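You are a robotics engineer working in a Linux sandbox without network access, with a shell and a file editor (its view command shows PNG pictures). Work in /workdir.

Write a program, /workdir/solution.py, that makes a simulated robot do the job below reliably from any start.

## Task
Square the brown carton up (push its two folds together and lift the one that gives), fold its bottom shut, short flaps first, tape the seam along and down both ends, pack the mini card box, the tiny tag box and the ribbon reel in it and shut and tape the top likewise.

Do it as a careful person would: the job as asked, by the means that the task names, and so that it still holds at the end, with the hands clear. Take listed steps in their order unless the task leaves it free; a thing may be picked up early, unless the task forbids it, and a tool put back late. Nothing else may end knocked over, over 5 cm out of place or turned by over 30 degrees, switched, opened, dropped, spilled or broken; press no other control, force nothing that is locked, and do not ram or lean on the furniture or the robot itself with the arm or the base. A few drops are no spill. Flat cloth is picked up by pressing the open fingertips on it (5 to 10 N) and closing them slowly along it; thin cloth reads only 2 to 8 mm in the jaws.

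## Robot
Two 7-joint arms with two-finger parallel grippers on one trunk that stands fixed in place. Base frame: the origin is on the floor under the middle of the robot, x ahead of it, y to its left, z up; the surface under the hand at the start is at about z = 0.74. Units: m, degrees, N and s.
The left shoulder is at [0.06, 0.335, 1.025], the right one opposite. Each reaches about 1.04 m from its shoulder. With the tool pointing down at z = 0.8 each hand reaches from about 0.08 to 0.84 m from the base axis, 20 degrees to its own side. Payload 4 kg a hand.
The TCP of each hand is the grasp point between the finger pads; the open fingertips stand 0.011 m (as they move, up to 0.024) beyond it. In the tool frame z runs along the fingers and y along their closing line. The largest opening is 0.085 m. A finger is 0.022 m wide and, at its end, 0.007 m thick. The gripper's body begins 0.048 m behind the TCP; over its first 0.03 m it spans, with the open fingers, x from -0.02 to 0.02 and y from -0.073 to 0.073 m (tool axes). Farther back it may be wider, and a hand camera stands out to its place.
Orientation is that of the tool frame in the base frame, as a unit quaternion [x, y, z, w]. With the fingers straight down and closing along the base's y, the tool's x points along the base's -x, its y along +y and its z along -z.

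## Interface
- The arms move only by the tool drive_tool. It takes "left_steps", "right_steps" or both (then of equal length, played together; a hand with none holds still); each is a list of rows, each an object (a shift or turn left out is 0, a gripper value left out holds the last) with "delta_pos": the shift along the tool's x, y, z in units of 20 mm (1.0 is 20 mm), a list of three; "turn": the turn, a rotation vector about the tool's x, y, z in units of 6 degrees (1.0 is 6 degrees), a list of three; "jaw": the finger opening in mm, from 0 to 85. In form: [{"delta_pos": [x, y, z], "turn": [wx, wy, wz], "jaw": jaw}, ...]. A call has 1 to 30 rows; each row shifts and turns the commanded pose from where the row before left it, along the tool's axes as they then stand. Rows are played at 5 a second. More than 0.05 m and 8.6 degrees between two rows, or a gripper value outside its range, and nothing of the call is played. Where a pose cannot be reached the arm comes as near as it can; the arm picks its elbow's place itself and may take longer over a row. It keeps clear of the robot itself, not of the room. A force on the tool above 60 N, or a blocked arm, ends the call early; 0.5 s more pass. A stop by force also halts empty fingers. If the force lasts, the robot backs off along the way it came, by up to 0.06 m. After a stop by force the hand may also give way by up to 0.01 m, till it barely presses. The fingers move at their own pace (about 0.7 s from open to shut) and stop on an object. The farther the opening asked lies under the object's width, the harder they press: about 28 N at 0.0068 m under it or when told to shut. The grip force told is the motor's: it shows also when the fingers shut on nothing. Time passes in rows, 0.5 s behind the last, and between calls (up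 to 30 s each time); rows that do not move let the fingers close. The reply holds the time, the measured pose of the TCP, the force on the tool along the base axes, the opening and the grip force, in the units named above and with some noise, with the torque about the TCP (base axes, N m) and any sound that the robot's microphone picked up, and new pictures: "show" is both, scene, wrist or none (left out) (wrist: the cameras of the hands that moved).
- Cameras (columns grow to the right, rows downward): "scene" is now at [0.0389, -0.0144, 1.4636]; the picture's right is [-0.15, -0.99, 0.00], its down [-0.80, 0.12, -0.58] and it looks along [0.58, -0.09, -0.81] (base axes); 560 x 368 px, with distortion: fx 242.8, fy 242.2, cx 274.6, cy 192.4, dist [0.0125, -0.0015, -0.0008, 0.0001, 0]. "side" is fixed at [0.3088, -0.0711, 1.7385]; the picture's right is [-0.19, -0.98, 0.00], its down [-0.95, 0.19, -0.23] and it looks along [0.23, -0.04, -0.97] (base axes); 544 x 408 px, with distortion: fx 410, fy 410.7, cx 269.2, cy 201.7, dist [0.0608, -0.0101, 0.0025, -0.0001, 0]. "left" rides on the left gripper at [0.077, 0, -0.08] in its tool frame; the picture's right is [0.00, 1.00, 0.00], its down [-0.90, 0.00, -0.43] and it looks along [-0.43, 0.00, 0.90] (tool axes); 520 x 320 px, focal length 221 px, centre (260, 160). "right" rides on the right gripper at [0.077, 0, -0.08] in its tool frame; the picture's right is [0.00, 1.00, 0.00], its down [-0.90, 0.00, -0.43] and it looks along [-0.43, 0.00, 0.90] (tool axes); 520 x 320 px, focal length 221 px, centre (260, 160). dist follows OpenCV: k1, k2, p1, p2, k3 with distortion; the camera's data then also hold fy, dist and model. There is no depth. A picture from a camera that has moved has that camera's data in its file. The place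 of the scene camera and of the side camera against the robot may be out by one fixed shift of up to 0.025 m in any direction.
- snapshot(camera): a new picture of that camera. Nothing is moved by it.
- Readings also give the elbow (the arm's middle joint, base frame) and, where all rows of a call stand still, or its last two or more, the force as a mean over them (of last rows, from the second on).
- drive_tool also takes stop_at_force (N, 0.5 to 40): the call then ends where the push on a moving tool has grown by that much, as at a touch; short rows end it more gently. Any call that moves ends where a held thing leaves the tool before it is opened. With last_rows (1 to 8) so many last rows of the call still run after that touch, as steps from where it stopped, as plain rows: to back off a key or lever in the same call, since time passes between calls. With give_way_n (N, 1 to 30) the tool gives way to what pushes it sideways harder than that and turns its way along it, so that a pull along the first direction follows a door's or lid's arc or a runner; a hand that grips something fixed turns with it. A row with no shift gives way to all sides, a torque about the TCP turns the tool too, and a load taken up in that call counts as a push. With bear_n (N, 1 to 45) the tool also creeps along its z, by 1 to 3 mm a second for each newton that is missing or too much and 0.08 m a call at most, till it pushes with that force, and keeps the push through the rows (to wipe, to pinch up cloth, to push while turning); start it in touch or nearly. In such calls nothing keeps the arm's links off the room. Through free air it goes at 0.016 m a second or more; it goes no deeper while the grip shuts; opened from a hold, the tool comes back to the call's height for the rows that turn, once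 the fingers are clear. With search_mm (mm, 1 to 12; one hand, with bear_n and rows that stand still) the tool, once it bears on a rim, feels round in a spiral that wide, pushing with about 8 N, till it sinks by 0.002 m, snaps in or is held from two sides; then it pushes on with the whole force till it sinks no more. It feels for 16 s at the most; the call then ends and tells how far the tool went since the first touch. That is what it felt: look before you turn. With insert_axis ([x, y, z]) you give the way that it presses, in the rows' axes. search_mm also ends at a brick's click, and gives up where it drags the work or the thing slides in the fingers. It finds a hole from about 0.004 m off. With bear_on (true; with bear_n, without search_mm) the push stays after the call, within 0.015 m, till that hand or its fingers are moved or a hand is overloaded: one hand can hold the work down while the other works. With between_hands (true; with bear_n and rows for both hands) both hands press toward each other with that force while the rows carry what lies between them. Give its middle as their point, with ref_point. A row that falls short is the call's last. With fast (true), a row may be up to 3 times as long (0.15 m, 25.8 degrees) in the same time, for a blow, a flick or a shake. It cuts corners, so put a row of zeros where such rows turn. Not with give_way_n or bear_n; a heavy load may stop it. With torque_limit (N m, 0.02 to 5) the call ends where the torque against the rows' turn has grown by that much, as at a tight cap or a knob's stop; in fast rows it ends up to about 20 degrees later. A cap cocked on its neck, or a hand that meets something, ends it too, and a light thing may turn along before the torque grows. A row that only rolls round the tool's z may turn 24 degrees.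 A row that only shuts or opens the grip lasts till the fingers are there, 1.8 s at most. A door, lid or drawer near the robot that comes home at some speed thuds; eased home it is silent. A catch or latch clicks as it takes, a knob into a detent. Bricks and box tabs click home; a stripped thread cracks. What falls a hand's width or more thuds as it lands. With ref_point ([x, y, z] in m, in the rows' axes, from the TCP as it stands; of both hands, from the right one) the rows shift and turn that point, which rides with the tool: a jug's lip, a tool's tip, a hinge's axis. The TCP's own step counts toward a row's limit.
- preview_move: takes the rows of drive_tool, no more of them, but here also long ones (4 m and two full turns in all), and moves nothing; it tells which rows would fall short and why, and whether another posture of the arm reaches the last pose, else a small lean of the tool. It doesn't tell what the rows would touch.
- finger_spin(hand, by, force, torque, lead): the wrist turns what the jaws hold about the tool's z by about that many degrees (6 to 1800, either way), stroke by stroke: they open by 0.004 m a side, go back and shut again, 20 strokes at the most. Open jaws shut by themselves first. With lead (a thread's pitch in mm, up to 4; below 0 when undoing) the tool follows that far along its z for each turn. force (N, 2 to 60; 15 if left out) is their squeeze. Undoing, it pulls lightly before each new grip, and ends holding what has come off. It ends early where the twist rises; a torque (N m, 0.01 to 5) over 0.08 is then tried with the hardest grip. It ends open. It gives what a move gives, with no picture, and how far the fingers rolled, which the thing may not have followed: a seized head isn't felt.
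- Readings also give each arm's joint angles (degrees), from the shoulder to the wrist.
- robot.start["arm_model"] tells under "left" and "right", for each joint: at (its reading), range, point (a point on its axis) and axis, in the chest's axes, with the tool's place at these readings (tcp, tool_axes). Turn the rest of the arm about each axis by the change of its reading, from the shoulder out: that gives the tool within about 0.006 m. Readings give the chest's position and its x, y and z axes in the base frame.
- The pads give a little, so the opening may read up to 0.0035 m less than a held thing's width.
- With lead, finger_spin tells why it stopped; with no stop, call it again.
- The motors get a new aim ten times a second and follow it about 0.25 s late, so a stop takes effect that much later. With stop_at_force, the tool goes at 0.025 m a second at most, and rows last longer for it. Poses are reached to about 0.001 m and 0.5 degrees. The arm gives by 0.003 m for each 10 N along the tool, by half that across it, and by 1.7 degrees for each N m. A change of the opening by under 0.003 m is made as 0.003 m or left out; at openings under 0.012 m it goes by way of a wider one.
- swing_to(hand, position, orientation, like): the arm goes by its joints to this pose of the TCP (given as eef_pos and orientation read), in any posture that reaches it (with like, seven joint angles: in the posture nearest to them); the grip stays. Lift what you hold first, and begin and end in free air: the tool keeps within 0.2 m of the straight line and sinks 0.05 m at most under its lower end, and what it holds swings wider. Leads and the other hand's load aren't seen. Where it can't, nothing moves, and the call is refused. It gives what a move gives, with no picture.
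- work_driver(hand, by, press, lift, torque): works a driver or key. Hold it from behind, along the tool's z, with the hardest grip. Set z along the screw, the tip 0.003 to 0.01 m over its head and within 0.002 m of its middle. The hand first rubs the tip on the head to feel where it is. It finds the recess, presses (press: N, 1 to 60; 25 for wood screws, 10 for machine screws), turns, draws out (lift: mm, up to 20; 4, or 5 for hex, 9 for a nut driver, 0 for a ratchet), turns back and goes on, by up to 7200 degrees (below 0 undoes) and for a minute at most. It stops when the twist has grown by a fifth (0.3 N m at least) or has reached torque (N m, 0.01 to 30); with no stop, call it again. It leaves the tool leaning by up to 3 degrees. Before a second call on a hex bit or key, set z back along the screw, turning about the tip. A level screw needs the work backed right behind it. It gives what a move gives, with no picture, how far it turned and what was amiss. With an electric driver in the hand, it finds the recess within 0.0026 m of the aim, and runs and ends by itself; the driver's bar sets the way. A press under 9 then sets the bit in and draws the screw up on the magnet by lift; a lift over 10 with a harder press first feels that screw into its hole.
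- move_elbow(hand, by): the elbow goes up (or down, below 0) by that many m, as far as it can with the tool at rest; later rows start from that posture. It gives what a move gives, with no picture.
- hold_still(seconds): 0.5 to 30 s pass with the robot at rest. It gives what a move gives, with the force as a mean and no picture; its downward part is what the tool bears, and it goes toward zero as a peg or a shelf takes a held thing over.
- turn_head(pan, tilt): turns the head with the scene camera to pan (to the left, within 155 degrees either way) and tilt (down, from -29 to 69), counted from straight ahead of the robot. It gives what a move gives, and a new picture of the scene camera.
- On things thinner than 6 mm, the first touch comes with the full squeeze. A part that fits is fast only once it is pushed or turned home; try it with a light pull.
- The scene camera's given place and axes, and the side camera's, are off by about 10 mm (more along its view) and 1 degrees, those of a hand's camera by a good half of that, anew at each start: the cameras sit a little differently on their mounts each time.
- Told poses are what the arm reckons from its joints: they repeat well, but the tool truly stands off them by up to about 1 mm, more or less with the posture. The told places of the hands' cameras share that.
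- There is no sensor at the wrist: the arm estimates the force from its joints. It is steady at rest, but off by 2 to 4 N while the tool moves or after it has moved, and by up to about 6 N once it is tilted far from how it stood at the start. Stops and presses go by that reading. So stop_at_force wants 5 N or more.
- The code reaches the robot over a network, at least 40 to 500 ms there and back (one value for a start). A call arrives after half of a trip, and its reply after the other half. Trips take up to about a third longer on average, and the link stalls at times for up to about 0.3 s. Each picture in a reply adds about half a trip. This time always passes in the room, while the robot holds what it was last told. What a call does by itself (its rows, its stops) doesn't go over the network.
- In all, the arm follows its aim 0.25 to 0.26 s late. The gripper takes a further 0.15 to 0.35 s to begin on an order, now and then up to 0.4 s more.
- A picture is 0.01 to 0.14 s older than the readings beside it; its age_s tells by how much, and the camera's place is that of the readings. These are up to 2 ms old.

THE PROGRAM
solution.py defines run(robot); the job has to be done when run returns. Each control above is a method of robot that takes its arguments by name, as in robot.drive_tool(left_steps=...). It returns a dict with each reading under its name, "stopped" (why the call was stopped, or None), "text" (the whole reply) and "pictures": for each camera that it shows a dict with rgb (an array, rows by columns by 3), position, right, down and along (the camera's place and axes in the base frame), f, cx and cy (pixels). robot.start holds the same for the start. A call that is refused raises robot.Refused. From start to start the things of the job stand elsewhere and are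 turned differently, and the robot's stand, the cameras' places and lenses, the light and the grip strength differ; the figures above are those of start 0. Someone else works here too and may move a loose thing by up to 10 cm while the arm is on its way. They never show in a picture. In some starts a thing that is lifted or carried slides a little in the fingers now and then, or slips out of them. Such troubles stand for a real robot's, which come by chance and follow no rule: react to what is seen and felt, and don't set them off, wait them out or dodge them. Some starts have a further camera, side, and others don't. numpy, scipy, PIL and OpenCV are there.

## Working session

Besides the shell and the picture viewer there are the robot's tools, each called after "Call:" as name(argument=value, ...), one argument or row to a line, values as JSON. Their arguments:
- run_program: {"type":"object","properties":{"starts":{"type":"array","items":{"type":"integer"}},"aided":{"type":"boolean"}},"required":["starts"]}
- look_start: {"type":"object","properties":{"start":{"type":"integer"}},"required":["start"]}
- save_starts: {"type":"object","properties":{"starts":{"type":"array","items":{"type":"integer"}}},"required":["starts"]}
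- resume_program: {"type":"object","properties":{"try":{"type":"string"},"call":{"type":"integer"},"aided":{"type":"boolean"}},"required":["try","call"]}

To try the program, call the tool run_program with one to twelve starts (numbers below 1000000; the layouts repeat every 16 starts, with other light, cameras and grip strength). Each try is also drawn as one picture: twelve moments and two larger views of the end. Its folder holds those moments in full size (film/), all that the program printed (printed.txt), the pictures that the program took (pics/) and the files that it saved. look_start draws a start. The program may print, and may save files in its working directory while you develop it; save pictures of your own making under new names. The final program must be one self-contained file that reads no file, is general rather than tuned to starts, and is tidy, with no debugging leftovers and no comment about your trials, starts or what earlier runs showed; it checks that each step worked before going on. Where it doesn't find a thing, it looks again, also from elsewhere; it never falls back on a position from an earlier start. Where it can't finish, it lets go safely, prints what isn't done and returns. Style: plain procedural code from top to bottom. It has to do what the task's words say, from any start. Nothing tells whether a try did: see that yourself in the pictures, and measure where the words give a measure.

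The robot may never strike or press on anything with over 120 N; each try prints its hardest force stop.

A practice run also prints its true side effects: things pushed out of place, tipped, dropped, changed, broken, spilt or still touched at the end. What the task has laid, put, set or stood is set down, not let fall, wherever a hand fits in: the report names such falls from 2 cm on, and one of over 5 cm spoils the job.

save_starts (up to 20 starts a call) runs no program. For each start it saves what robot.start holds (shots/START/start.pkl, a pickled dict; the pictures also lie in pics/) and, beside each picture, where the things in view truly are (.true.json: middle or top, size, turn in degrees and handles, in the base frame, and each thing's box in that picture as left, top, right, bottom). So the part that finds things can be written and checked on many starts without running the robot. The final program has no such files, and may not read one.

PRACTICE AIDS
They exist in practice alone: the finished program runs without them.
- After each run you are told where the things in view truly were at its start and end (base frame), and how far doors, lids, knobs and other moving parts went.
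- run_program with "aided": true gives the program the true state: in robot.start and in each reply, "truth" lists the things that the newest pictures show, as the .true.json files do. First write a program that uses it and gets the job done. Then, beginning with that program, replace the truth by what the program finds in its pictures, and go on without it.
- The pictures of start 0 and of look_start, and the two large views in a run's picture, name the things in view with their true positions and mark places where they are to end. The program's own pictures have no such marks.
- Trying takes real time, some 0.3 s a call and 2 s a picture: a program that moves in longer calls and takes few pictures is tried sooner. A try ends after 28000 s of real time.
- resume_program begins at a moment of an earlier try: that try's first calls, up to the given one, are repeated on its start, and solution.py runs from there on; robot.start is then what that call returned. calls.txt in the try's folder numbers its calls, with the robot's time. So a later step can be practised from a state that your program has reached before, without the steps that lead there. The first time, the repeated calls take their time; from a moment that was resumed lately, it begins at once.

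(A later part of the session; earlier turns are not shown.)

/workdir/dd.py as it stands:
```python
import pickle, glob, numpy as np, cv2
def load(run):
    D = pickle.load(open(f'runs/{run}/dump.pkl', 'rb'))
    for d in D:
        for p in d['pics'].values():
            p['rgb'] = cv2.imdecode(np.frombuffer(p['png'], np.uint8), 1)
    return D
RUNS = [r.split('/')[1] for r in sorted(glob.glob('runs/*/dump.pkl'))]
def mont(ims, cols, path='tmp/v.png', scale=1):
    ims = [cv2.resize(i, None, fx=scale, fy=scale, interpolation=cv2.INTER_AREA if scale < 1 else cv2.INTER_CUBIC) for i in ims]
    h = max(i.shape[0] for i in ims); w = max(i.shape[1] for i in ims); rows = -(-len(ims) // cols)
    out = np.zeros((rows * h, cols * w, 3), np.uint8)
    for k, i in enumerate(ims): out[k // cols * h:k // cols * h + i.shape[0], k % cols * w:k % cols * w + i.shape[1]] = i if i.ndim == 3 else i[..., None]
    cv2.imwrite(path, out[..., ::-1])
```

```bash
cd /workdir && ls && wc -l p*.py dev*.py vdev.py && cat p1_move.py
```

```text
box.py
clr.py
dd.py
devarm.py
devlog.py
devstage.py
devtruth.py
dry.py
dv.py
e1.py
e2.py
e3.py
e4.py
e5.py
e6.py
e7.py
flap.py
flip.py
gun0.py
gun1.py
k1.py
k10.py
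k11.py
k2.py
k3.py
k4.py
k5.py
k6.py
k7.py
k8.py
k9.py
kin.py
lg.sh
lib0.py
m2.py
mk.sh
mk_all.sh
mock.py
mont.py
off.py
old
p1_move.py
p2_stub.py
p2a.py
p2b.py
p3_job.py
pics
probe.py
runs
shots
solution.py
sq.py
st.py
start0
summ.py
t1.py
t2.py
t3.py
t4.py
t5.py
t6.py
t7.py
tape.py
tape4.py
tmp
v1.py
v2.py
v3.py
v4.py
vdev.py
vt.py
  413 p1_move.py
   27 p2_stub.py
  383 p2a.py
  252 p2b.py
  591 p3_job.py
   11 probe.py
    2 devarm.py
   78 devlog.py
    9 devstage.py
   39 devtruth.py
   59 vdev.py
 1864 total
"""Squares a flat carton up, tapes its bottom, packs three things in it and tapes its top.

Units are m, degrees and N, in the robot's base frame. A pose is (position, rotation matrix) and
may carry a finger opening in mm as a third member. A way is a list of poses.
"""
import itertools

import cv2
import numpy as np
from scipy.spatial.transform import Rotation

TABLE = 0.74
CARTON, GUN, REEL = "brown carton", "tape gun", "ribbon reel"
LENGTH, WIDTH, HEIGHT, FLAP, CARD, SLOT = 0.19, 0.135, 0.091, 0.068, 0.0035, 0.003
ITEMS = {"mini card box": (0.09, 0.055, 0.032), "tiny tag box": (0.075, 0.05, 0.028), REEL: (0.052, 0.052, 0.026)}

# The gun's axes: along the handle to the nose, toward the roll, and out of its upper side.
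GUN_GRIP = np.array([-0.053, -0.017, -0.002])
GUN_ROLL = np.array([0.0353, 0.01, 0.0])
GUN_ROLLER = np.array([0.1415, -0.0505, 0.0])
GUN_BLADE = np.array([0.1305, -0.0245, 0.0])
GUN_THICKNESS, HANDLE_WIDTH, ROLLER_RADIUS = 0.058, 0.022, 0.012
GUN_SLANT = 34  # by so much the nose hangs down in the fingers

HANDS = ("left", "right")
UP = np.array([0.0, 0.0, 1.0])
DOWN = np.diag([-1.0, 1.0, -1.0])
SWING_HEIGHT = 1.09
GRASP_LEAN = 14
ELBOW = {"left": -15, "right": -65}  # joint 3, as it suits the work
LOWEST_ELBOW = 104  # joint 2, beyond which the elbow comes near the table

DIRECTIONS = 12  # of the lines that are told apart in a picture
CELL = 0.004
GRID = np.dstack(np.meshgrid(np.arange(0.12, 0.92, CELL), np.arange(-1.0, 0.5, CELL), TABLE, indexing="ij"))
# The lowest and highest brightness, red over green and green over blue, as logarithms against the table's wood.
COLOURS = {"card": ((-0.6, -0.02, -0.04), (-0.13, 0.17, 0.2)),
           "white": ((-0.35, -0.3, -0.6), (9, 0.0, -0.12)),
           "teal": ((-9, -9, -0.7), (9, -0.3, 0.1)),
           "crimson": ((-9, 0.3, -9), (9, 9, -0.27)),
           "red": ((-9, 0.3, -0.3), (9, 9, 0.1)),
           "orange": ((-9, 0.08, 0.05), (9, 0.45, 9)),
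           "yellow": ((-0.8, -0.15, 0.15), (9, 0.11, 9))}

state = {}


class Trouble(Exception):
    """A move or a look went wrong; the step may be tried again."""


# ---------------------------------------------------------------- geometry

def vec(*numbers):
    return np.array(numbers, float)


def at_height(point, z):
    return vec(point[0], point[1], z)


def unit(v):
    return v / np.linalg.norm(v)


def about(axis, angle):
    return Rotation.from_rotvec(unit(np.asarray(axis, float)) * np.radians(angle)).as_matrix()


def yawed(angle):
    return about(UP, angle)


def pitched(angle):
    return about((0, 1, 0), angle)


def heading(angle):
    return vec(cos(angle), sin(angle), 0)


def sin(angle):
    return np.sin(np.radians(angle))


def cos(angle):
    return np.cos(np.radians(angle))


def wrapped(angle, period=360):
    return (angle + period / 2) % period - period / 2


def angle_between(first, second):
    return np.degrees(Rotation.from_matrix(first.T @ second).magnitude())


def same_place(a, b, shift, turn, period=360):
    return np.linalg.norm(a["centre"] - b["centre"]) < shift and abs(wrapped(a["yaw"] - b["yaw"], period)) < turn


def between(a, b, share):
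    turn = Rotation.from_matrix(a[1].T @ b[1]).as_rotvec()
    return (a[0] + (b[0] - a[0]) * share, a[1] @ Rotation.from_rotvec(turn * share).as_matrix(), *b[2:])


def rows_needed(a, b, step, turn):
    return max(1, int(np.ceil(max(np.linalg.norm(b[0] - a[0]) / step, angle_between(a[1], b[1]) / turn) - 1e-6)))


def shifted(pose, by):
    return (pose[0] + by, *pose[1:])


def hand_axes(camera_side, lean_side=None, lean=0):
    """Fingers down, the camera toward camera_side, then the wrist leaning toward lean_side."""
    upright = np.column_stack([camera_side, np.cross(-UP, camera_side), -UP])
    return upright if lean_side is None else about(np.cross(UP, lean_side), lean) @ upright


def tip_length(gap):
    """How far the fingertips stand beyond the TCP at an opening in mm."""
    return 0.011 + 0.0533 * (np.sqrt(1 - ((gap / 2000 - 0.005) / 0.057) ** 2) - 0.753)


def touching(point, normal, axes, gap=0):
    """The pose in which the fingertips' foremost edge lies at a point of a face."""
    edge = -np.clip(axes[:, :2].T @ normal / 0.15, -1, 1) * (0.010, gap / 2000 + 0.006)
    return point - axes[:, :2] @ edge - axes[:, 2] * (tip_length(gap) - 0.001), axes, gap


# ---------------------------------------------------------------- the arms' model

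def load_arms(start):
    chest = vec(*start["chest position"])
    state["arms"] = {}
    for hand, arm in start["arm_model"].items():
        limits = np.array(arm["range"], float)
        state["arms"][hand] = {
            "at": vec(*arm["at"]), "low": limits[:, 0], "high": limits[:, 1],
            "axes": [unit(vec(*axis)) for axis in arm["axis"]], "points": np.array(arm["point"]) + chest,
            "tcp": arm["tcp"] + chest, "tool": Rotation.from_matrix(np.array(arm["tool_axes"]).T).as_matrix()}


def shoulder(hand):
    return state["arms"][hand]["points"][1]


def forward(hand, joints):
    """The tool's position and axes, and each joint's point and axis."""
    arm = state["arms"][hand]
    turns = Rotation.from_rotvec(arm["axes"] * np.radians(joints - arm["at"])[:, None]).as_matrix()
    rotation, offset, points, axes = np.eye(3), np.zeros(3), [], []
    for axis, point, turn in zip(arm["axes"], arm["points"], turns):
        points.append(rotation @ point + offset)
        axes.append(rotation @ axis)
        offset = offset + rotation @ (point - turn @ point)
        rotation = rotation @ turn
    return rotation @ arm["tcp"] + offset, rotation @ arm["tool"], np.array(points), np.array(axes)


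def inverse(hand, pose, joints, easing=0):
    """The joint angles nearest to the given ones that reach a pose, or None.

    The first rounds, so many as easing tells, also draw the joints from their limits and set the elbow.
    """
    arm = state["arms"][hand]
    middle, half = (arm["low"] + arm["high"]) / 2, (arm["high"] - arm["low"]) / 2
    for count in range(easing + 10):
        tcp, tool, points, axes = forward(hand, joints)
        error = np.r_[pose[0] - tcp, 0.3 * Rotation.from_matrix(pose[1] @ tool.T).as_rotvec()]
        jacobian = np.vstack([np.cross(axes, tcp - points).T, 0.3 * axes.T])
        solver = jacobian.T @ np.linalg.inv(jacobian @ jacobian.T + 1e-4 * np.eye(6))
        change = solver @ error
        if count < easing:
            comfort = -30 * ((joints - middle) / half) ** 7 / half
            comfort[2] -= 0.01 * (joints[2] - ELBOW[hand])
            change += (np.eye(7) - solver @ jacobian) @ comfort
        elif np.linalg.norm(error) < 5e-4:
            break
        change *= 0.4 / max(0.4, np.abs(change).max())
        joints = np.clip(joints + np.degrees(change), arm["low"], arm["high"])
    return joints if np.linalg.norm(error) < 0.002 else None


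def follow(hand, joints, way):
    """The least leeway of any joint along a way (-1: it can't be followed) and the last posture.

    A joint that has to whirl round, as near a straight wrist, counts as having little.
    """
    arm, margin = state["arms"][hand], 90
    for a, b in zip(way, way[1:]):
        count = rows_needed(a, b, 0.04, 10)
        for i in range(count):
            before, joints = joints, inverse(hand, between(a, b, (i + 1) / count), joints)
            if joints is None or joints[1] > LOWEST_ELBOW:
                return -1, None
            margin = min(margin, (joints - arm["low"]).min(), (arm["high"] - joints).min(),
                         300 / (1 + np.abs(joints - before).max()))
    return margin, joints


def merit(hand, joints, approach, way):
    """How well a posture suits an approach and the way behind it; below 0 it doesn't do."""
    margin, joints = follow(hand, joints, approach)
    if margin >= 0:
        margin = min(margin, follow(hand, joints, way)[0])
    if margin < 8:
        return margin
    return min(margin, 16) + 8 * (joints[5] > 0) + np.clip(12 - 0.4 * abs(joints[2] - ELBOW[hand]), 0, 8)


def postures(hand, pose):
    """The distinct elbow-up postures that reach a pose."""
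    found = []
    for wrist, roll in itertools.product(((10, 70), (-90, 60), (90, 60), (100, -60), (-100, -60)), (-110, 0, 110)):
        joints = inverse(hand, pose, vec(0 if hand == "left" else -20, 45, ELBOW[hand], 90, *wrist, roll), 24)
        if (joints is not None and joints[1] > -25 and abs(joints[2] - ELBOW[hand]) < 60
                and all(np.abs(joints - other).max() > 40 for other in found)):
            found.append(joints)
    return found


# ---------------------------------------------------------------- moving

def note(reply):
    state["readings"].update(reply)
    state["sounds"] += "".join(line for line in reply["text"].splitlines() if line.startswith("heard"))
    return reply


def reading(hand, name):
    return np.array(state["readings"][f"{hand}_{name}"], float)


def measured(hand):
    return reading(hand, "eef_pos"), Rotation.from_quat(reading(hand, "orientation")).as_matrix()


def aimed(hand):
    return state["aim"][hand]


def gap(hand):
    return 1000 * float(reading(hand, "finger_gap"))


def check_loads():
    for hand, name in list(state["loads"].items()):
        width = 1000 * (HANDLE_WIDTH if name == GUN else ITEMS[name][1])
        if gap(hand) < width - 3.5:
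            del state["loads"][hand]
            raise Trouble(f"the {name} has slipped out of the fingers")


def wait(seconds):
    while seconds > 0:
        note(state["robot"].hold_still(seconds=max(0.5, min(30, seconds))))
        seconds -= 30
    check_loads()


def heard(sound):
    return sound in state["sounds"]


def row(a, b):
    step = {"delta_pos": (a[1].T @ (b[0] - a[0]) / 0.02).tolist(),
            "turn": (np.degrees(Rotation.from_matrix(a[1].T @ b[1]).as_rotvec()) / 6).tolist()}
    if len(b) > 2:
        step["jaw"] = float(b[2])
    return step


def go(ways, step=0.04, turn=8.0, feel=None, loosely=False):
    """Plays each hand's way, pose for pose together.

    With feel (N) it ends at a touch, and loosely it ends where an arm falls short; it then returns True.
    """
    options, state["sounds"] = {"stop_at_force": feel} if feel else {}, ""
    while all(ways.values()):
        legs = {hand: list(zip([aimed(hand)] + way, way)) for hand, way in ways.items()}
        counts = np.max([[rows_needed(a, b, step, turn) for a, b in leg] for leg in legs.values()], axis=0)
        ways = {hand: [between(a, b, (i + 1) / n) for (a, b), n in zip(leg, counts) for i in range(n)]
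                for hand, leg in legs.items()}
        played = min(30, int(counts.sum()))
        rows = {f"{hand}_steps": [row(a, b) for a, b in zip([aimed(hand)] + way, way[:played])]
                for hand, way in ways.items()}
        reply = note(state["robot"].drive_tool(**rows, **options))
        stopped = reply["stopped"] or ""
        short = [hand for hand, way in ways.items() if fell_short(hand, way[played - 1], reply)]
        state["aim"].update({hand: way[played - 1][:2] for hand, way in ways.items()})
        state["aim"].update({hand: measured(hand) for hand in (HANDS if stopped else ways if short else ())})
        check_loads()
        if "left the tool" in stopped:
            played = int(stopped.split("row ")[1].split()[0].strip(":,")) - 1
        elif (stopped and feel) or (short and loosely and not stopped):
            return True
        elif stopped or short:
            raise Trouble(stopped or f"the {short[0]} arm fell short")
        ways = {hand: way[played:] for hand, way in ways.items()}
    return False


def fell_short(hand, pose, reply):
    position, axes = measured(hand)
    return np.linalg.norm(position - pose[0]) > 0.025 or angle_between(axes, pose[1]) > 7


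def move(hand, *way, **options):
    return go({hand: list(way)}, **options)


def move_both(pose_of, stations, **options):
    """Moves both hands through pose_of(hand, *station) for each station."""
    return go({hand: [pose_of(hand, *station) for station in stations] for hand in HANDS}, **options)


def set_jaws(hand, opening):
    move(hand, (*aimed(hand), opening))


def settle(hand):
    """In free air: makes up for what the hand stands off its aim, as it does after a stop."""
    goal, (position, axes) = aimed(hand), measured(hand)
    if np.linalg.norm(position - goal[0]) > 0.0015 or angle_between(axes, goal[1]) > 0.7:
        state["aim"][hand] = position, axes
        move(hand, goal)


def wrench(hand):
    return np.r_[reading(hand, "force"), reading(hand, "ft_torque")]


def push_at(hand, point, normal, unloaded):
    """How hard the hand, or what it holds, bears on a face at a point."""
    noise = np.repeat((1.2, 0.12), 3)
    pattern = np.r_[normal, np.cross(point - measured(hand)[0], normal)] / noise
    return pattern @ ((wrench(hand) - unloaded) / noise) / (pattern @ pattern)


def raised(hand, pose):
    """A pose above all that stands on the table, drawn toward the shoulder where the reach asks for it."""
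    position = at_height(pose[0], max(pose[0][2], SWING_HEIGHT))
    wrist = position - 0.31 * pose[1][:, 2] - shoulder(hand)
    span = np.hypot(*wrist[:2])
    room = np.sqrt(max(0.645 ** 2 - wrist[2] ** 2, 0.06))
    return (position + at_height(wrist, 0) * (np.clip(span, 0.24, room) / span - 1), *pose[1:])


def best_posture(hand, way):
    """The merit of the posture that suits a way best, and that posture (None: the arm goes on as it stands)."""
    here, joints = aimed(hand), reading(hand, "joint angles")
    arrive = raised(hand, way[0])
    direct = merit(hand, joints, [here, raised(hand, here), arrive, way[0]], way)
    options = [(direct + 3 * (direct >= 0), direct, None)]
    if direct < 28:
        for posture in postures(hand, arrive):
            worth = merit(hand, posture, [arrive, way[0]], way)
            options.append((worth - 0.002 * np.abs(posture - joints).sum() * (worth > 2), worth, posture))
    return max(options, key=lambda option: option[0])[1:]


def reach(hand, way):
    """Brings the hand from above to the way's first pose, in a posture from which it can follow the rest."""
    worth, posture = best_posture(hand, way)
    leave, arrive = raised(hand, aimed(hand)), raised(hand, way[0])
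    if worth < 0:
        raise Trouble(f"the {hand} arm can't reach its work")
    if posture is None:
        move(hand, leave, arrive, way[0])
    else:
        if aimed(hand)[0][2] < SWING_HEIGHT - 0.01:
            move(hand, leave, loosely=True)
        swing(hand, arrive, posture)
        move(hand, way[0])
    settle(hand)


def swing(hand, pose, posture):
    """Changes the arm's posture on the way to a pose; the wrist is flipped in stages that keep the hand high."""
    joints = reading(hand, "joint angles")
    flips = abs(posture[4] - joints[4]) > 90
    stages = [joints + (posture - joints) * share for share in (0.33, 0.67) if flips]
    for stage in stages:
        while forward(hand, stage)[0][2] < SWING_HEIGHT - 0.02:
            stage[1] -= 2
    for like, goal in zip(stages + [posture], [forward(hand, stage) for stage in stages] + [pose]):
        try:
            reply = note(state["robot"].swing_to(hand=hand, position=goal[0].tolist(), like=like.tolist(),
                                                 orientation=Rotation.from_matrix(goal[1]).as_quat().tolist()))
        except state["robot"].Refused as refusal:
            raise Trouble(str(refusal))
        state["aim"][hand] = measured(hand) if reply["stopped"] else goal[:2]
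        check_loads()
        if reply["stopped"]:
            raise Trouble(reply["stopped"])


def park(hand):
    """Takes the hand to its own side, out of the scene camera's view of the table."""
    if hand == "left":
        reach(hand, [(vec(0.36, 0.30, SWING_HEIGHT), yawed(135) @ DOWN)])
    else:
        reach(hand, [(vec(0.36, -0.60, SWING_HEIGHT), yawed(180) @ DOWN)])


def viewpoint(hand, target, distance, turn=0):
    """A pose that points at a target from above; the camera faces away from the shoulder, then turns."""
    outward = at_height(target - shoulder(hand), 0)
    lean = np.clip(130 * (np.linalg.norm(outward) - 0.40), -15, 32)
    axes = hand_axes(yawed(turn) @ unit(outward), -unit(outward), lean)
    return target - distance * axes[:, 2], axes, 85
```

```bash
cd /workdir && cat p2a.py
```

```text
# ---------------------------------------------------------------- pictures

def snapshot(camera):
    return state["robot"].snapshot(camera=camera)["pictures"][camera]


def look(*cameras):
    return [prepared(camera, snapshot(camera)) for camera in cameras]


def prepared(camera, picture, masked=True):
    """A view: the picture without its distortion, where the robot doesn't hide it, and its lines by direction."""
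    lens = np.array([[picture["f"], 0, picture["cx"]], [0, picture.get("fy", picture["f"]), picture["cy"]], [0, 0, 1]])
    rgb = np.asarray(picture["rgb"], np.uint8)
    maps = cv2.initUndistortRectifyMap(lens, vec(*picture.get("dist", (0,) * 5)), None, lens, rgb.shape[1::-1], cv2.CV_32F)
    view = {"camera": camera, "rgb": cv2.remap(rgb, *maps, cv2.INTER_CUBIC, borderMode=cv2.BORDER_REPLICATE),
            "lens": lens, "position": vec(*picture["position"]),
            "axes": Rotation.from_matrix(np.array([picture[name] for name in ("right", "down", "along")]).T).as_matrix()}
    hidden = np.pad(np.zeros(rgb.shape[:2], np.uint8)[2:-2, 2:-2], 2, constant_values=1)
    position, axes = camera_pose(view)
    for centre, radius in robot_balls() if masked else ():
        if (centre - position) @ axes[:, 2] > radius + 0.01:
            rim = centre + radius * np.array([axes @ heading(angle) for angle in range(0, 360, 30)])
            cv2.fillConvexPoly(hidden, project(view, rim).clip(-2000, 2000).round().astype(np.int32), 1)
    view["open"] = cv2.dilate(hidden, np.ones((3, 3))) == 0
    view["lines"], view["crests"] = (maps * view["open"] for maps in line_maps(view["rgb"]))
    return view


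def robot_balls():
    """Balls (centre, radius) that cover both arms and hands."""
    balls = []
    for hand in HANDS:
        (tcp, axes), half = measured(hand), gap(hand) / 2000
        reach_out = tip_length(gap(hand))
        rods = [((0, 0, -0.085), (0, 0, -0.15), 0.042), ((0, 0, -0.15), (0, 0, -0.31), 0.05),
                ((0.085, 0, -0.11), (-0.04, 0, -0.11), 0.028)]
        for side in (-1, 1):
            pad, knuckle = side * (half + 0.006), side * (0.5 * half + 0.034)
            rods += [((0, pad, reach_out - 0.008), (0, pad, reach_out - 0.04), 0.013),
                     ((0, pad, reach_out - 0.045), (0, knuckle, -0.06), 0.018), ((0, knuckle, -0.06), (0, 0, -0.09), 0.022)]
        rods = [(tcp + axes @ a, tcp + axes @ b, radius) for a, b, radius in rods]
        joints = forward(hand, reading(hand, "joint angles"))[2]
        rods += [(joints[1], joints[3], 0.06), (joints[3], joints[5], 0.056)]
        for a, b, radius in rods:
            balls += [(centre, radius) for centre in np.linspace(a, b, 2 + int(2 * np.linalg.norm(b - a) / radius))]
    return balls


def line_maps(rgb):
    """For each of DIRECTIONS normals: how clearly a step or a thin line runs through each pixel (0 to 1), and how
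    much better than by chance an edge laid there meets the crest of one."""
    shades = np.log(rgb.astype(np.float32) + 12) @ np.float32([[0.33, 1.2, 0.5], [0.33, -1.2, 0.5], [0.33, 0, -1.0]])
    y, x = np.mgrid[-8:9, -8:9]
    energies, peaks = [], []
    for angle in np.arange(DIRECTIONS) * 180 / DIRECTIONS:
        across, along = (x * cos(angle) + y * sin(angle)) / 1.1, (y * cos(angle) - x * sin(angle)) / 3.0
        bell = np.exp(-(across ** 2 + along ** 2) / 2)
        bell /= bell.sum()
        ridge = bell * (across ** 2 - (bell * across ** 2).sum())
        step, line = (cv2.filter2D(shades, -1, kernel) for kernel in (bell * across, 0.75 * ridge))
        energies.append(np.sqrt((step ** 2 + line ** 2).sum(axis=2)))
        peaks.append(energies[-1] >= cv2.dilate(energies[-1], np.uint8((abs(across) < 2.1) & (abs(along) < 0.19))))
    energies = np.array(energies)
    lines = energies / (energies + 0.02 + 2 * np.median(energies))
    crests = [cv2.GaussianBlur(cv2.dilate(crest, np.ones((3, 3))), (0, 0), 1)
              for crest in lines * peaks * (energies > 0.75 * energies.max(axis=0))]
    return lines, np.array([crest - cv2.GaussianBlur(crest, (0, 0), 8) for crest in crests])


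def camera_pose(view, mounts=None):
    """Where a camera truly is: the error of its mount is a shift and a turn about the fingers' place in its view."""
    mount = {**state["mounts"], **(mounts or {})}[view["camera"]]
    pivot, axes = vec(0, 0.038, 0.098), view["axes"] @ Rotation.from_rotvec(mount[3:]).as_matrix()
    return view["position"] + view["axes"] @ (mount[:3] + pivot) - axes @ pivot, axes


def project(view, points, mounts=None):
    position, axes = camera_pose(view, mounts)
    local = (points - position) @ axes
    return local[..., :2] / np.maximum(local[..., 2:], 0.005) * view["lens"].diagonal()[:2] + view["lens"][:2, 2]


def unproject(view, pixels, z):
    """The points at a height that some pixels show."""
    position, axes = camera_pose(view)
    flat = (np.asarray(pixels) - view["lens"][:2, 2]) / view["lens"].diagonal()[:2]
    rays = flat @ axes[:, :2].T + axes[:, 2]
    return position + rays * (z - position[2]) / np.minimum(rays[..., 2:], -0.05)


def pixel_index(view, pixels):
    """Rows and columns of the nearest pixels; those outside the picture fall on its border."""
    height, width = view["open"].shape
    return (pixels[..., 1] + 0.5).clip(0, height - 1).astype(int), (pixels[..., 0] + 0.5).clip(0, width - 1).astype(int)


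# ---------------------------------------------------------------- shapes
# A shape is a list of convex prisms, each an array of its two end faces' corners.

def prism(outline, thickness):
    return np.array([outline, outline + thickness])


def block(low, high):
    outline = np.array([(low[0], low[1], 0), (high[0], low[1], 0), (high[0], high[1], 0), (low[0], high[1], 0)])
    return prism(outline + low[2] * UP, (high[2] - low[2]) * UP)


def drum(centre, radius, low, high):
    return prism(at_height(centre, low) + radius * np.array([heading(angle) for angle in range(0, 360, 15)]), (high - low) * UP)


def placed(shape, position, axes):
    return [part @ axes.T + position for part in shape]


def rim_height(box):
    return TABLE + HEIGHT + (FLAP + 0.0005 if box["stand"] == "inverted" else 0.0025)


def box_frame(box):
    """The middle of the upper rim, the way along the seam toward the robot, and the way to the robot's right."""
    return at_height(box["centre"], rim_height(box)), heading(box["yaw"]), heading(box["yaw"] + 90)


def carton_pose(box):
    """The middle of the walls, and axes with z toward the flaps that are being worked on."""
    if box["stand"] == "lying":
        return (at_height(box["centre"], TABLE + CARD + WIDTH / 2 * sin(box["angle"])), yawed(box["yaw"]) @ about((1, 0, 0), 90))
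    return at_height(box["centre"], rim_height(box) - HEIGHT / 2), yawed(box["yaw"])


def carton_shape(box):
    """The four walls, and the upper and lower flaps; these come in the order near, far, left, right."""
    long, short = vec(LENGTH, 0, 0), WIDTH * heading(box["angle"])
    lower = 90 if box["stand"] == "upright" else 0
    shape = []
    for middle, side, sunk, folded in zip((long / 2, -long / 2, -short / 2, short / 2), (short, -short, long, -long),
                                          (CARD, CARD, 0, 0), box.get("flaps", (0, 0, 0, 0))):
        outward, top = np.cross(unit(side), UP), (HEIGHT / 2 - sunk) * UP
        shape.append(prism(middle + np.array([-side / 2 - top, side / 2 - top, side / 2 + top, top - side / 2]), CARD * outward))
        half = side / 2 - SLOT * unit(side)
        for up, angle in ((UP, folded), (-UP, lower)):
            tip = FLAP * (up * cos(angle) - outward * sin(angle))
            shape.append(prism(middle + top * up[2] + np.array([-half, half, half + tip, tip - half]),
                               CARD * (outward * cos(angle) + up * sin(angle))))
    return placed(shape, *carton_pose(box))


def gun_shape(position, axes):
    """The roll, the rim and the knob of its hub, the handle, and the end of the side plate."""
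    return placed([drum(GUN_ROLL, 0.054, -0.024, 0.025), drum(GUN_ROLL, 0.037, 0.025, 0.0253),
                   drum(GUN_ROLL, 0.0136, 0.025, 0.029), block((-0.152, -0.027, -0.013), (-0.023, -0.006, 0.013)),
                   block((-0.039, -0.027, -0.029), (0, 0.024, -0.0266))], position, axes)


def thing_shape(thing):
    """The gun, the reel with its flanges and label, or a box with its lid, lying on the table."""
    if thing["name"] == GUN:
        return gun_shape(at_height(thing["centre"], TABLE + GUN_THICKNESS / 2), yawed(thing["yaw"]))
    length, width, height = ITEMS[thing["name"]]
    if thing["name"] == REEL:
        parts = [drum((0, 0), radius, top - 0.001, top)
                 for radius, top in ((width / 2, 0.002), (width / 2, height), (0.02, height + 0.0003))]
    else:
        parts = [block((-length / 2, -width / 2, low), (length / 2, width / 2, high))
                 for low, high in ((0, height - 0.012), (height - 0.012, height))]
    return placed(parts, at_height(thing["centre"], TABLE), yawed(thing["yaw"]))


def faces_of(part):
    """The outward normals of a prism's sides and of its two ends, and a point of each."""
    sides = np.cross(np.roll(part[0], -1, axis=0) - part[0], part[1, 0] - part[0, 0])
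    end = np.cross(part[0, 1] - part[0, 0], part[0, 2] - part[0, 1])
    normals, points = np.vstack([sides, end, end]), np.vstack([part[0], part[:, 0]])
    outward = np.sign(((points - part.mean(axis=(0, 1))) * normals).sum(axis=1))
    return normals * (outward / np.linalg.norm(normals, axis=1))[:, None], points


def in_sight(shape, points, eye):
    """Which of the points no prism hides from the eye."""
    seen = np.ones(len(points), bool)
    for part in shape:
        normals, on_face = faces_of(part)
        height = ((eye - on_face) * normals).sum(axis=1) + 0.0003
        descent = (eye - points) @ normals.T
        crossing = height / np.where(descent == 0, 1e-9, descent)
        seen &= np.where(descent > 0, crossing, 0).max(axis=1) >= np.where(descent > 0, 1, crossing).min(axis=1).clip(max=1)
    return seen


def visible_edges(shape, view, spacing=5):
    """Points on the edges that a view shows, some pixels apart: each edge's two corners and the share between them.

    Of a sheet of card only the outline counts.
    """
    eye, ends, first = camera_pose(view)[0], [], 0
    for part in shape:
        count = part.shape[1]
        normals, on_face = faces_of(part)
        facing = ((eye - on_face) * normals).sum(axis=1) > 0
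        thick = np.linalg.norm(part[1, 0] - part[0, 0]) > 1.1 * CARD
        for i in range(count):
            following = (i + 1) % count
            edges = ((i, following, count), (count + i, count + following, count + 1), (following, count + following, following))
            ends += [(first + a, first + b) for a, b, face in edges
                     if facing[i] != facing[face] or (thick and facing[i] and normals[i] @ normals[face] < 0.9)]
        first += 2 * count
    corners, ends = corners_of(shape), np.array(ends)
    lengths = np.linalg.norm(np.diff(project(view, corners)[ends], axis=1)[:, 0], axis=1).clip(max=600)
    marks = np.arange(spacing / 2, lengths.sum(), spacing)
    edge = np.searchsorted(lengths.cumsum(), marks)
    ends, shares = ends[edge], 1 - (lengths.cumsum()[edge] - marks) / lengths[edge]
    seen = in_sight(shape, on_edges(corners, ends, shares), eye)
    return ends[seen], shares[seen]


def corners_of(shape):
    return np.vstack([part.reshape(-1, 3) for part in shape])


def on_edges(corners, ends, shares):
    return corners[..., ends[:, 0], :] * (1 - shares[:, None]) + corners[..., ends[:, 1], :] * shares[:, None]


def edge_pixels(view, corners, ends, shares, mounts=None):
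    """Where points on edges lie in a picture, the edges' normals there, and the line maps that go with these."""
    pixels = project(view, on_edges(corners, ends, shares), mounts)
    run = project(view, on_edges(corners, ends, shares + 0.02), mounts) - pixels
    angle = np.arctan2(run[..., 0], -run[..., 1])
    return pixels, np.stack([np.cos(angle), np.sin(angle)], -1), np.round(angle / np.pi * DIRECTIONS).astype(int) % DIRECTIONS


# ---------------------------------------------------------------- fitting shapes to pictures

def evidence(shape, views, mounts=None):
    """The sum of line strengths along a shape's visible edges, and at how many points they were taken."""
    total, count = 0.0, 0
    for view in views:
        pixels, _, directions = edge_pixels(view, corners_of(shape), *visible_edges(shape, view), mounts)
        index = pixel_index(view, pixels)
        total, count = total + view["crests"][(directions, *index)].sum(), count + view["open"][index].sum()
    return total, count


def search(shape_of, guess, views, reach_around, yaws, keep=3):
    """The places on a grid round a guess at which a shape's edges meet the most lines."""
    steps = np.arange(-round(reach_around / 0.004), round(reach_around / 0.004) + 1) * 0.004
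    shifts = np.array([(x, y, 0) for x in steps for y in steps])
    scores = np.zeros((len(yaws), len(shifts)))
    for score, yaw in zip(scores, yaws):
        shape = shape_of({**guess, "yaw": yaw})
        for view in views:
            ends, shares = visible_edges(shape, view)
            stride = 1 + len(ends) // 130
            ends, shares = ends[::stride], shares[::stride]
            directions = edge_pixels(view, corners_of(shape), ends, shares)[2]
            pixels = project(view, on_edges(corners_of(shape), ends, shares) + shifts[:, None])
            score += stride * view["crests"][(directions, *pixel_index(view, pixels))].sum(axis=1)
    found = []
    for _ in range(keep):
        turn, place = np.unravel_index(scores.argmax(), scores.shape)
        found.append({**guess, "centre": guess["centre"] + shifts[place], "yaw": yaws[turn]})
        scores[np.ix_(np.abs(wrapped(np.array(yaws) - yaws[turn])) < 8, np.abs(shifts - shifts[place]).max(axis=1) < 0.014)] = -9
    return found


def nearest_lines(view, pixels, normals, directions, spread):
    """How far along the normals the best line near each pixel lies, and how much it counts."""
    offsets = np.arange(-2 * spread - 1, 2 * spread + 1.1, 0.5)
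    height, width = view["open"].shape
    probes = (pixels[:, None] + offsets[:, None] * normals[:, None]).clip(0, (width - 1, height - 1)).astype(np.float32)
    strength = cv2.remap(view["lines"].reshape(-1, width), probes[..., 0],
                         probes[..., 1] + np.float32(height * directions[:, None]), cv2.INTER_LINEAR)
    before, here, after = strength[:, :-2], strength[:, 1:-1], strength[:, 2:]
    peaks = here ** 2 * (here > before) * (here >= after) * np.exp(-(offsets[1:-1] / spread) ** 2 / 2)
    best = (np.arange(len(pixels)), peaks.argmax(axis=1))
    fraction = (before - after)[best] / np.minimum((before - 2 * here + after)[best], -1e-6) / 2
    return offsets[1:-1][best[1]] + 0.5 * fraction.clip(-1, 1), peaks[best] * view["open"][pixel_index(view, pixels)]


def fit(shape_of, guess, leeway, views, spreads=(4, 3, 2, 1.5, 1.5)):
    """Draws a shape's edges onto the lines of the views, by the entries that leeway names and within about that much.

    An entry named after a camera is the error of its mount.
    """
    sizes = [np.size(guess[name]) for name in leeway]
    scales = np.hstack([np.resize(leeway[name], size) for name, size in zip(leeway, sizes)])

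    def changed(change):
        parts = np.split(change * scales, np.cumsum(sizes)[:-1])
        return {**guess, **{name: guess[name] + part.reshape(np.shape(guess[name])) for name, part in zip(leeway, parts)}}

    change, nudges = np.zeros(len(scales)), 0.01 * np.eye(len(scales))
    for spread in spreads:
        thing, others = changed(change), [changed(change + nudge) for nudge in nudges]
        shape, other_corners = shape_of(thing), [corners_of(shape_of(other)) for other in others]
        matrix, pull = np.eye(len(scales)), -change
        for view in views:
            edges = visible_edges(shape, view)
            if len(edges[0]) == 0:
                continue
            pixels, normals, directions = edge_pixels(view, corners_of(shape), *edges, thing)
            offsets, weights = nearest_lines(view, pixels, normals, directions, spread)
            slopes = np.array([((project(view, on_edges(corners, *edges), other) - pixels) * normals).sum(axis=1)
                               for corners, other in zip(other_corners, others)]) / 0.01
            matrix += (slopes * weights) @ slopes.T
            pull += 1.3 * (slopes * weights) @ offsets
        change += np.linalg.solve(matrix, pull)
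    return changed(change)


def support(shape, views):
    """How well the views bear a shape out: about 0.3 where it stands, half that or less elsewhere."""
    total, count = evidence(shape, views)
    return total / (count + 30)


def best_of(shape_of, things, views):
    """The thing whose edges the views bear out best; an edge where they show none counts against it."""
    return max(things, key=lambda thing: np.dot(evidence(shape_of(thing), views), (1, -0.1)))


# ---------------------------------------------------------------- colours

def tints_at(view, points):
    """Brightness and colour ratios at an array of points; NaN where the view doesn't show them."""
    pixels = project(view, points).clip(-9, 9999).astype(np.float32)
    rgb = cv2.remap(cv2.GaussianBlur(view["rgb"], (0, 0), 0.6), pixels, None, cv2.INTER_LINEAR)
    tints = np.log(rgb + 4.0) @ np.array([[1 / 3, 1, 0], [1 / 3, -1, 1], [1 / 3, 0, -1]])
    return np.where(view["open"][pixel_index(view, pixels)][..., None], tints, np.nan)


def wood_tint(views):
    """The tint of the table, which is the most of what is bright in front of the robot."""
    ahead = (abs(GRID[..., 0] - 0.52) < 0.18) & (abs(GRID[..., 1] + 0.25) < 0.35)
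    tints = np.vstack([tints_at(view, GRID)[ahead] for view in views])
    low, high = np.nanpercentile(tints[:, 0], (55, 90))
    return np.median(tints[(tints[:, 0] >= low) & (tints[:, 0] <= high)], axis=0)


def coloured(views, colour, points, unseen=0.0):
    """For each point, the share of the views that show a colour there."""
    low, high = COLOURS[colour]
    tints = np.array([tints_at(view, points) - state["wood"][view["camera"]] for view in views])
    seen, matching = np.isfinite(tints[..., 0]).sum(axis=0), ((tints > low) & (tints < high)).all(axis=-1).sum(axis=0)
    return np.where(seen > 0, matching / seen.clip(1), unseen)


def table_top(view):
    """The cells of the table: those behind the two straight edges at which its bright top ends."""
    def edge(shade):
        steps = np.nan_to_num(shade[3:] - shade[:-3])
        steps = np.median(steps, axis=1) + steps.mean(axis=1)
        return steps.max(), steps.argmax() + 1.5

    tops = []
    for yaw in np.arange(-15, 15.1, 1.5):
        shade = (tints_at(view, GRID @ yawed(yaw).T)[..., 0] - state["wood"][view["camera"]][0]).clip(-0.7, 0)
        near_step, near = edge(shade[:, (abs(GRID[0, :, 1] + 0.2) < 0.3)])
        left_step, left = edge(shade[int(near):int(near) + 80, ::-1].T)
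        x, y, _ = np.moveaxis(GRID @ yawed(yaw) - GRID[0, -1], -1, 0) / CELL
        tops.append((near_step + left_step, (x > near) & (-y > left)))
    return max(tops, key=lambda top: top[0])[1]


def map_table(view):
    """Notes for each cell how far it lies within the table's edges and off the large white things that stand on it."""
    top, taken = np.uint8(table_top(view)), np.zeros(GRID.shape[:2], np.uint8)
    white = cv2.morphologyEx(np.uint8(coloured([view], "white", GRID)), cv2.MORPH_OPEN, np.ones((3, 3)))
    for outline in cv2.findContours(white * top, cv2.RETR_EXTERNAL, cv2.CHAIN_APPROX_SIMPLE)[0]:
        if cv2.contourArea(outline) * CELL ** 2 > 0.004:
            cv2.fillConvexPoly(taken, cv2.convexHull(outline), 1)
    inside, outside = (cv2.distanceTransform(np.uint8(mask), cv2.DIST_L2, 5) for mask in (top > taken, top <= taken))
    state["room"] = CELL * (inside - outside)


def table_room(point):
    cell = np.round((point - GRID[0, 0])[:2] / CELL).astype(int).clip(0, np.subtract(GRID.shape[:2], 1))
    return state["room"][tuple(cell)]
```

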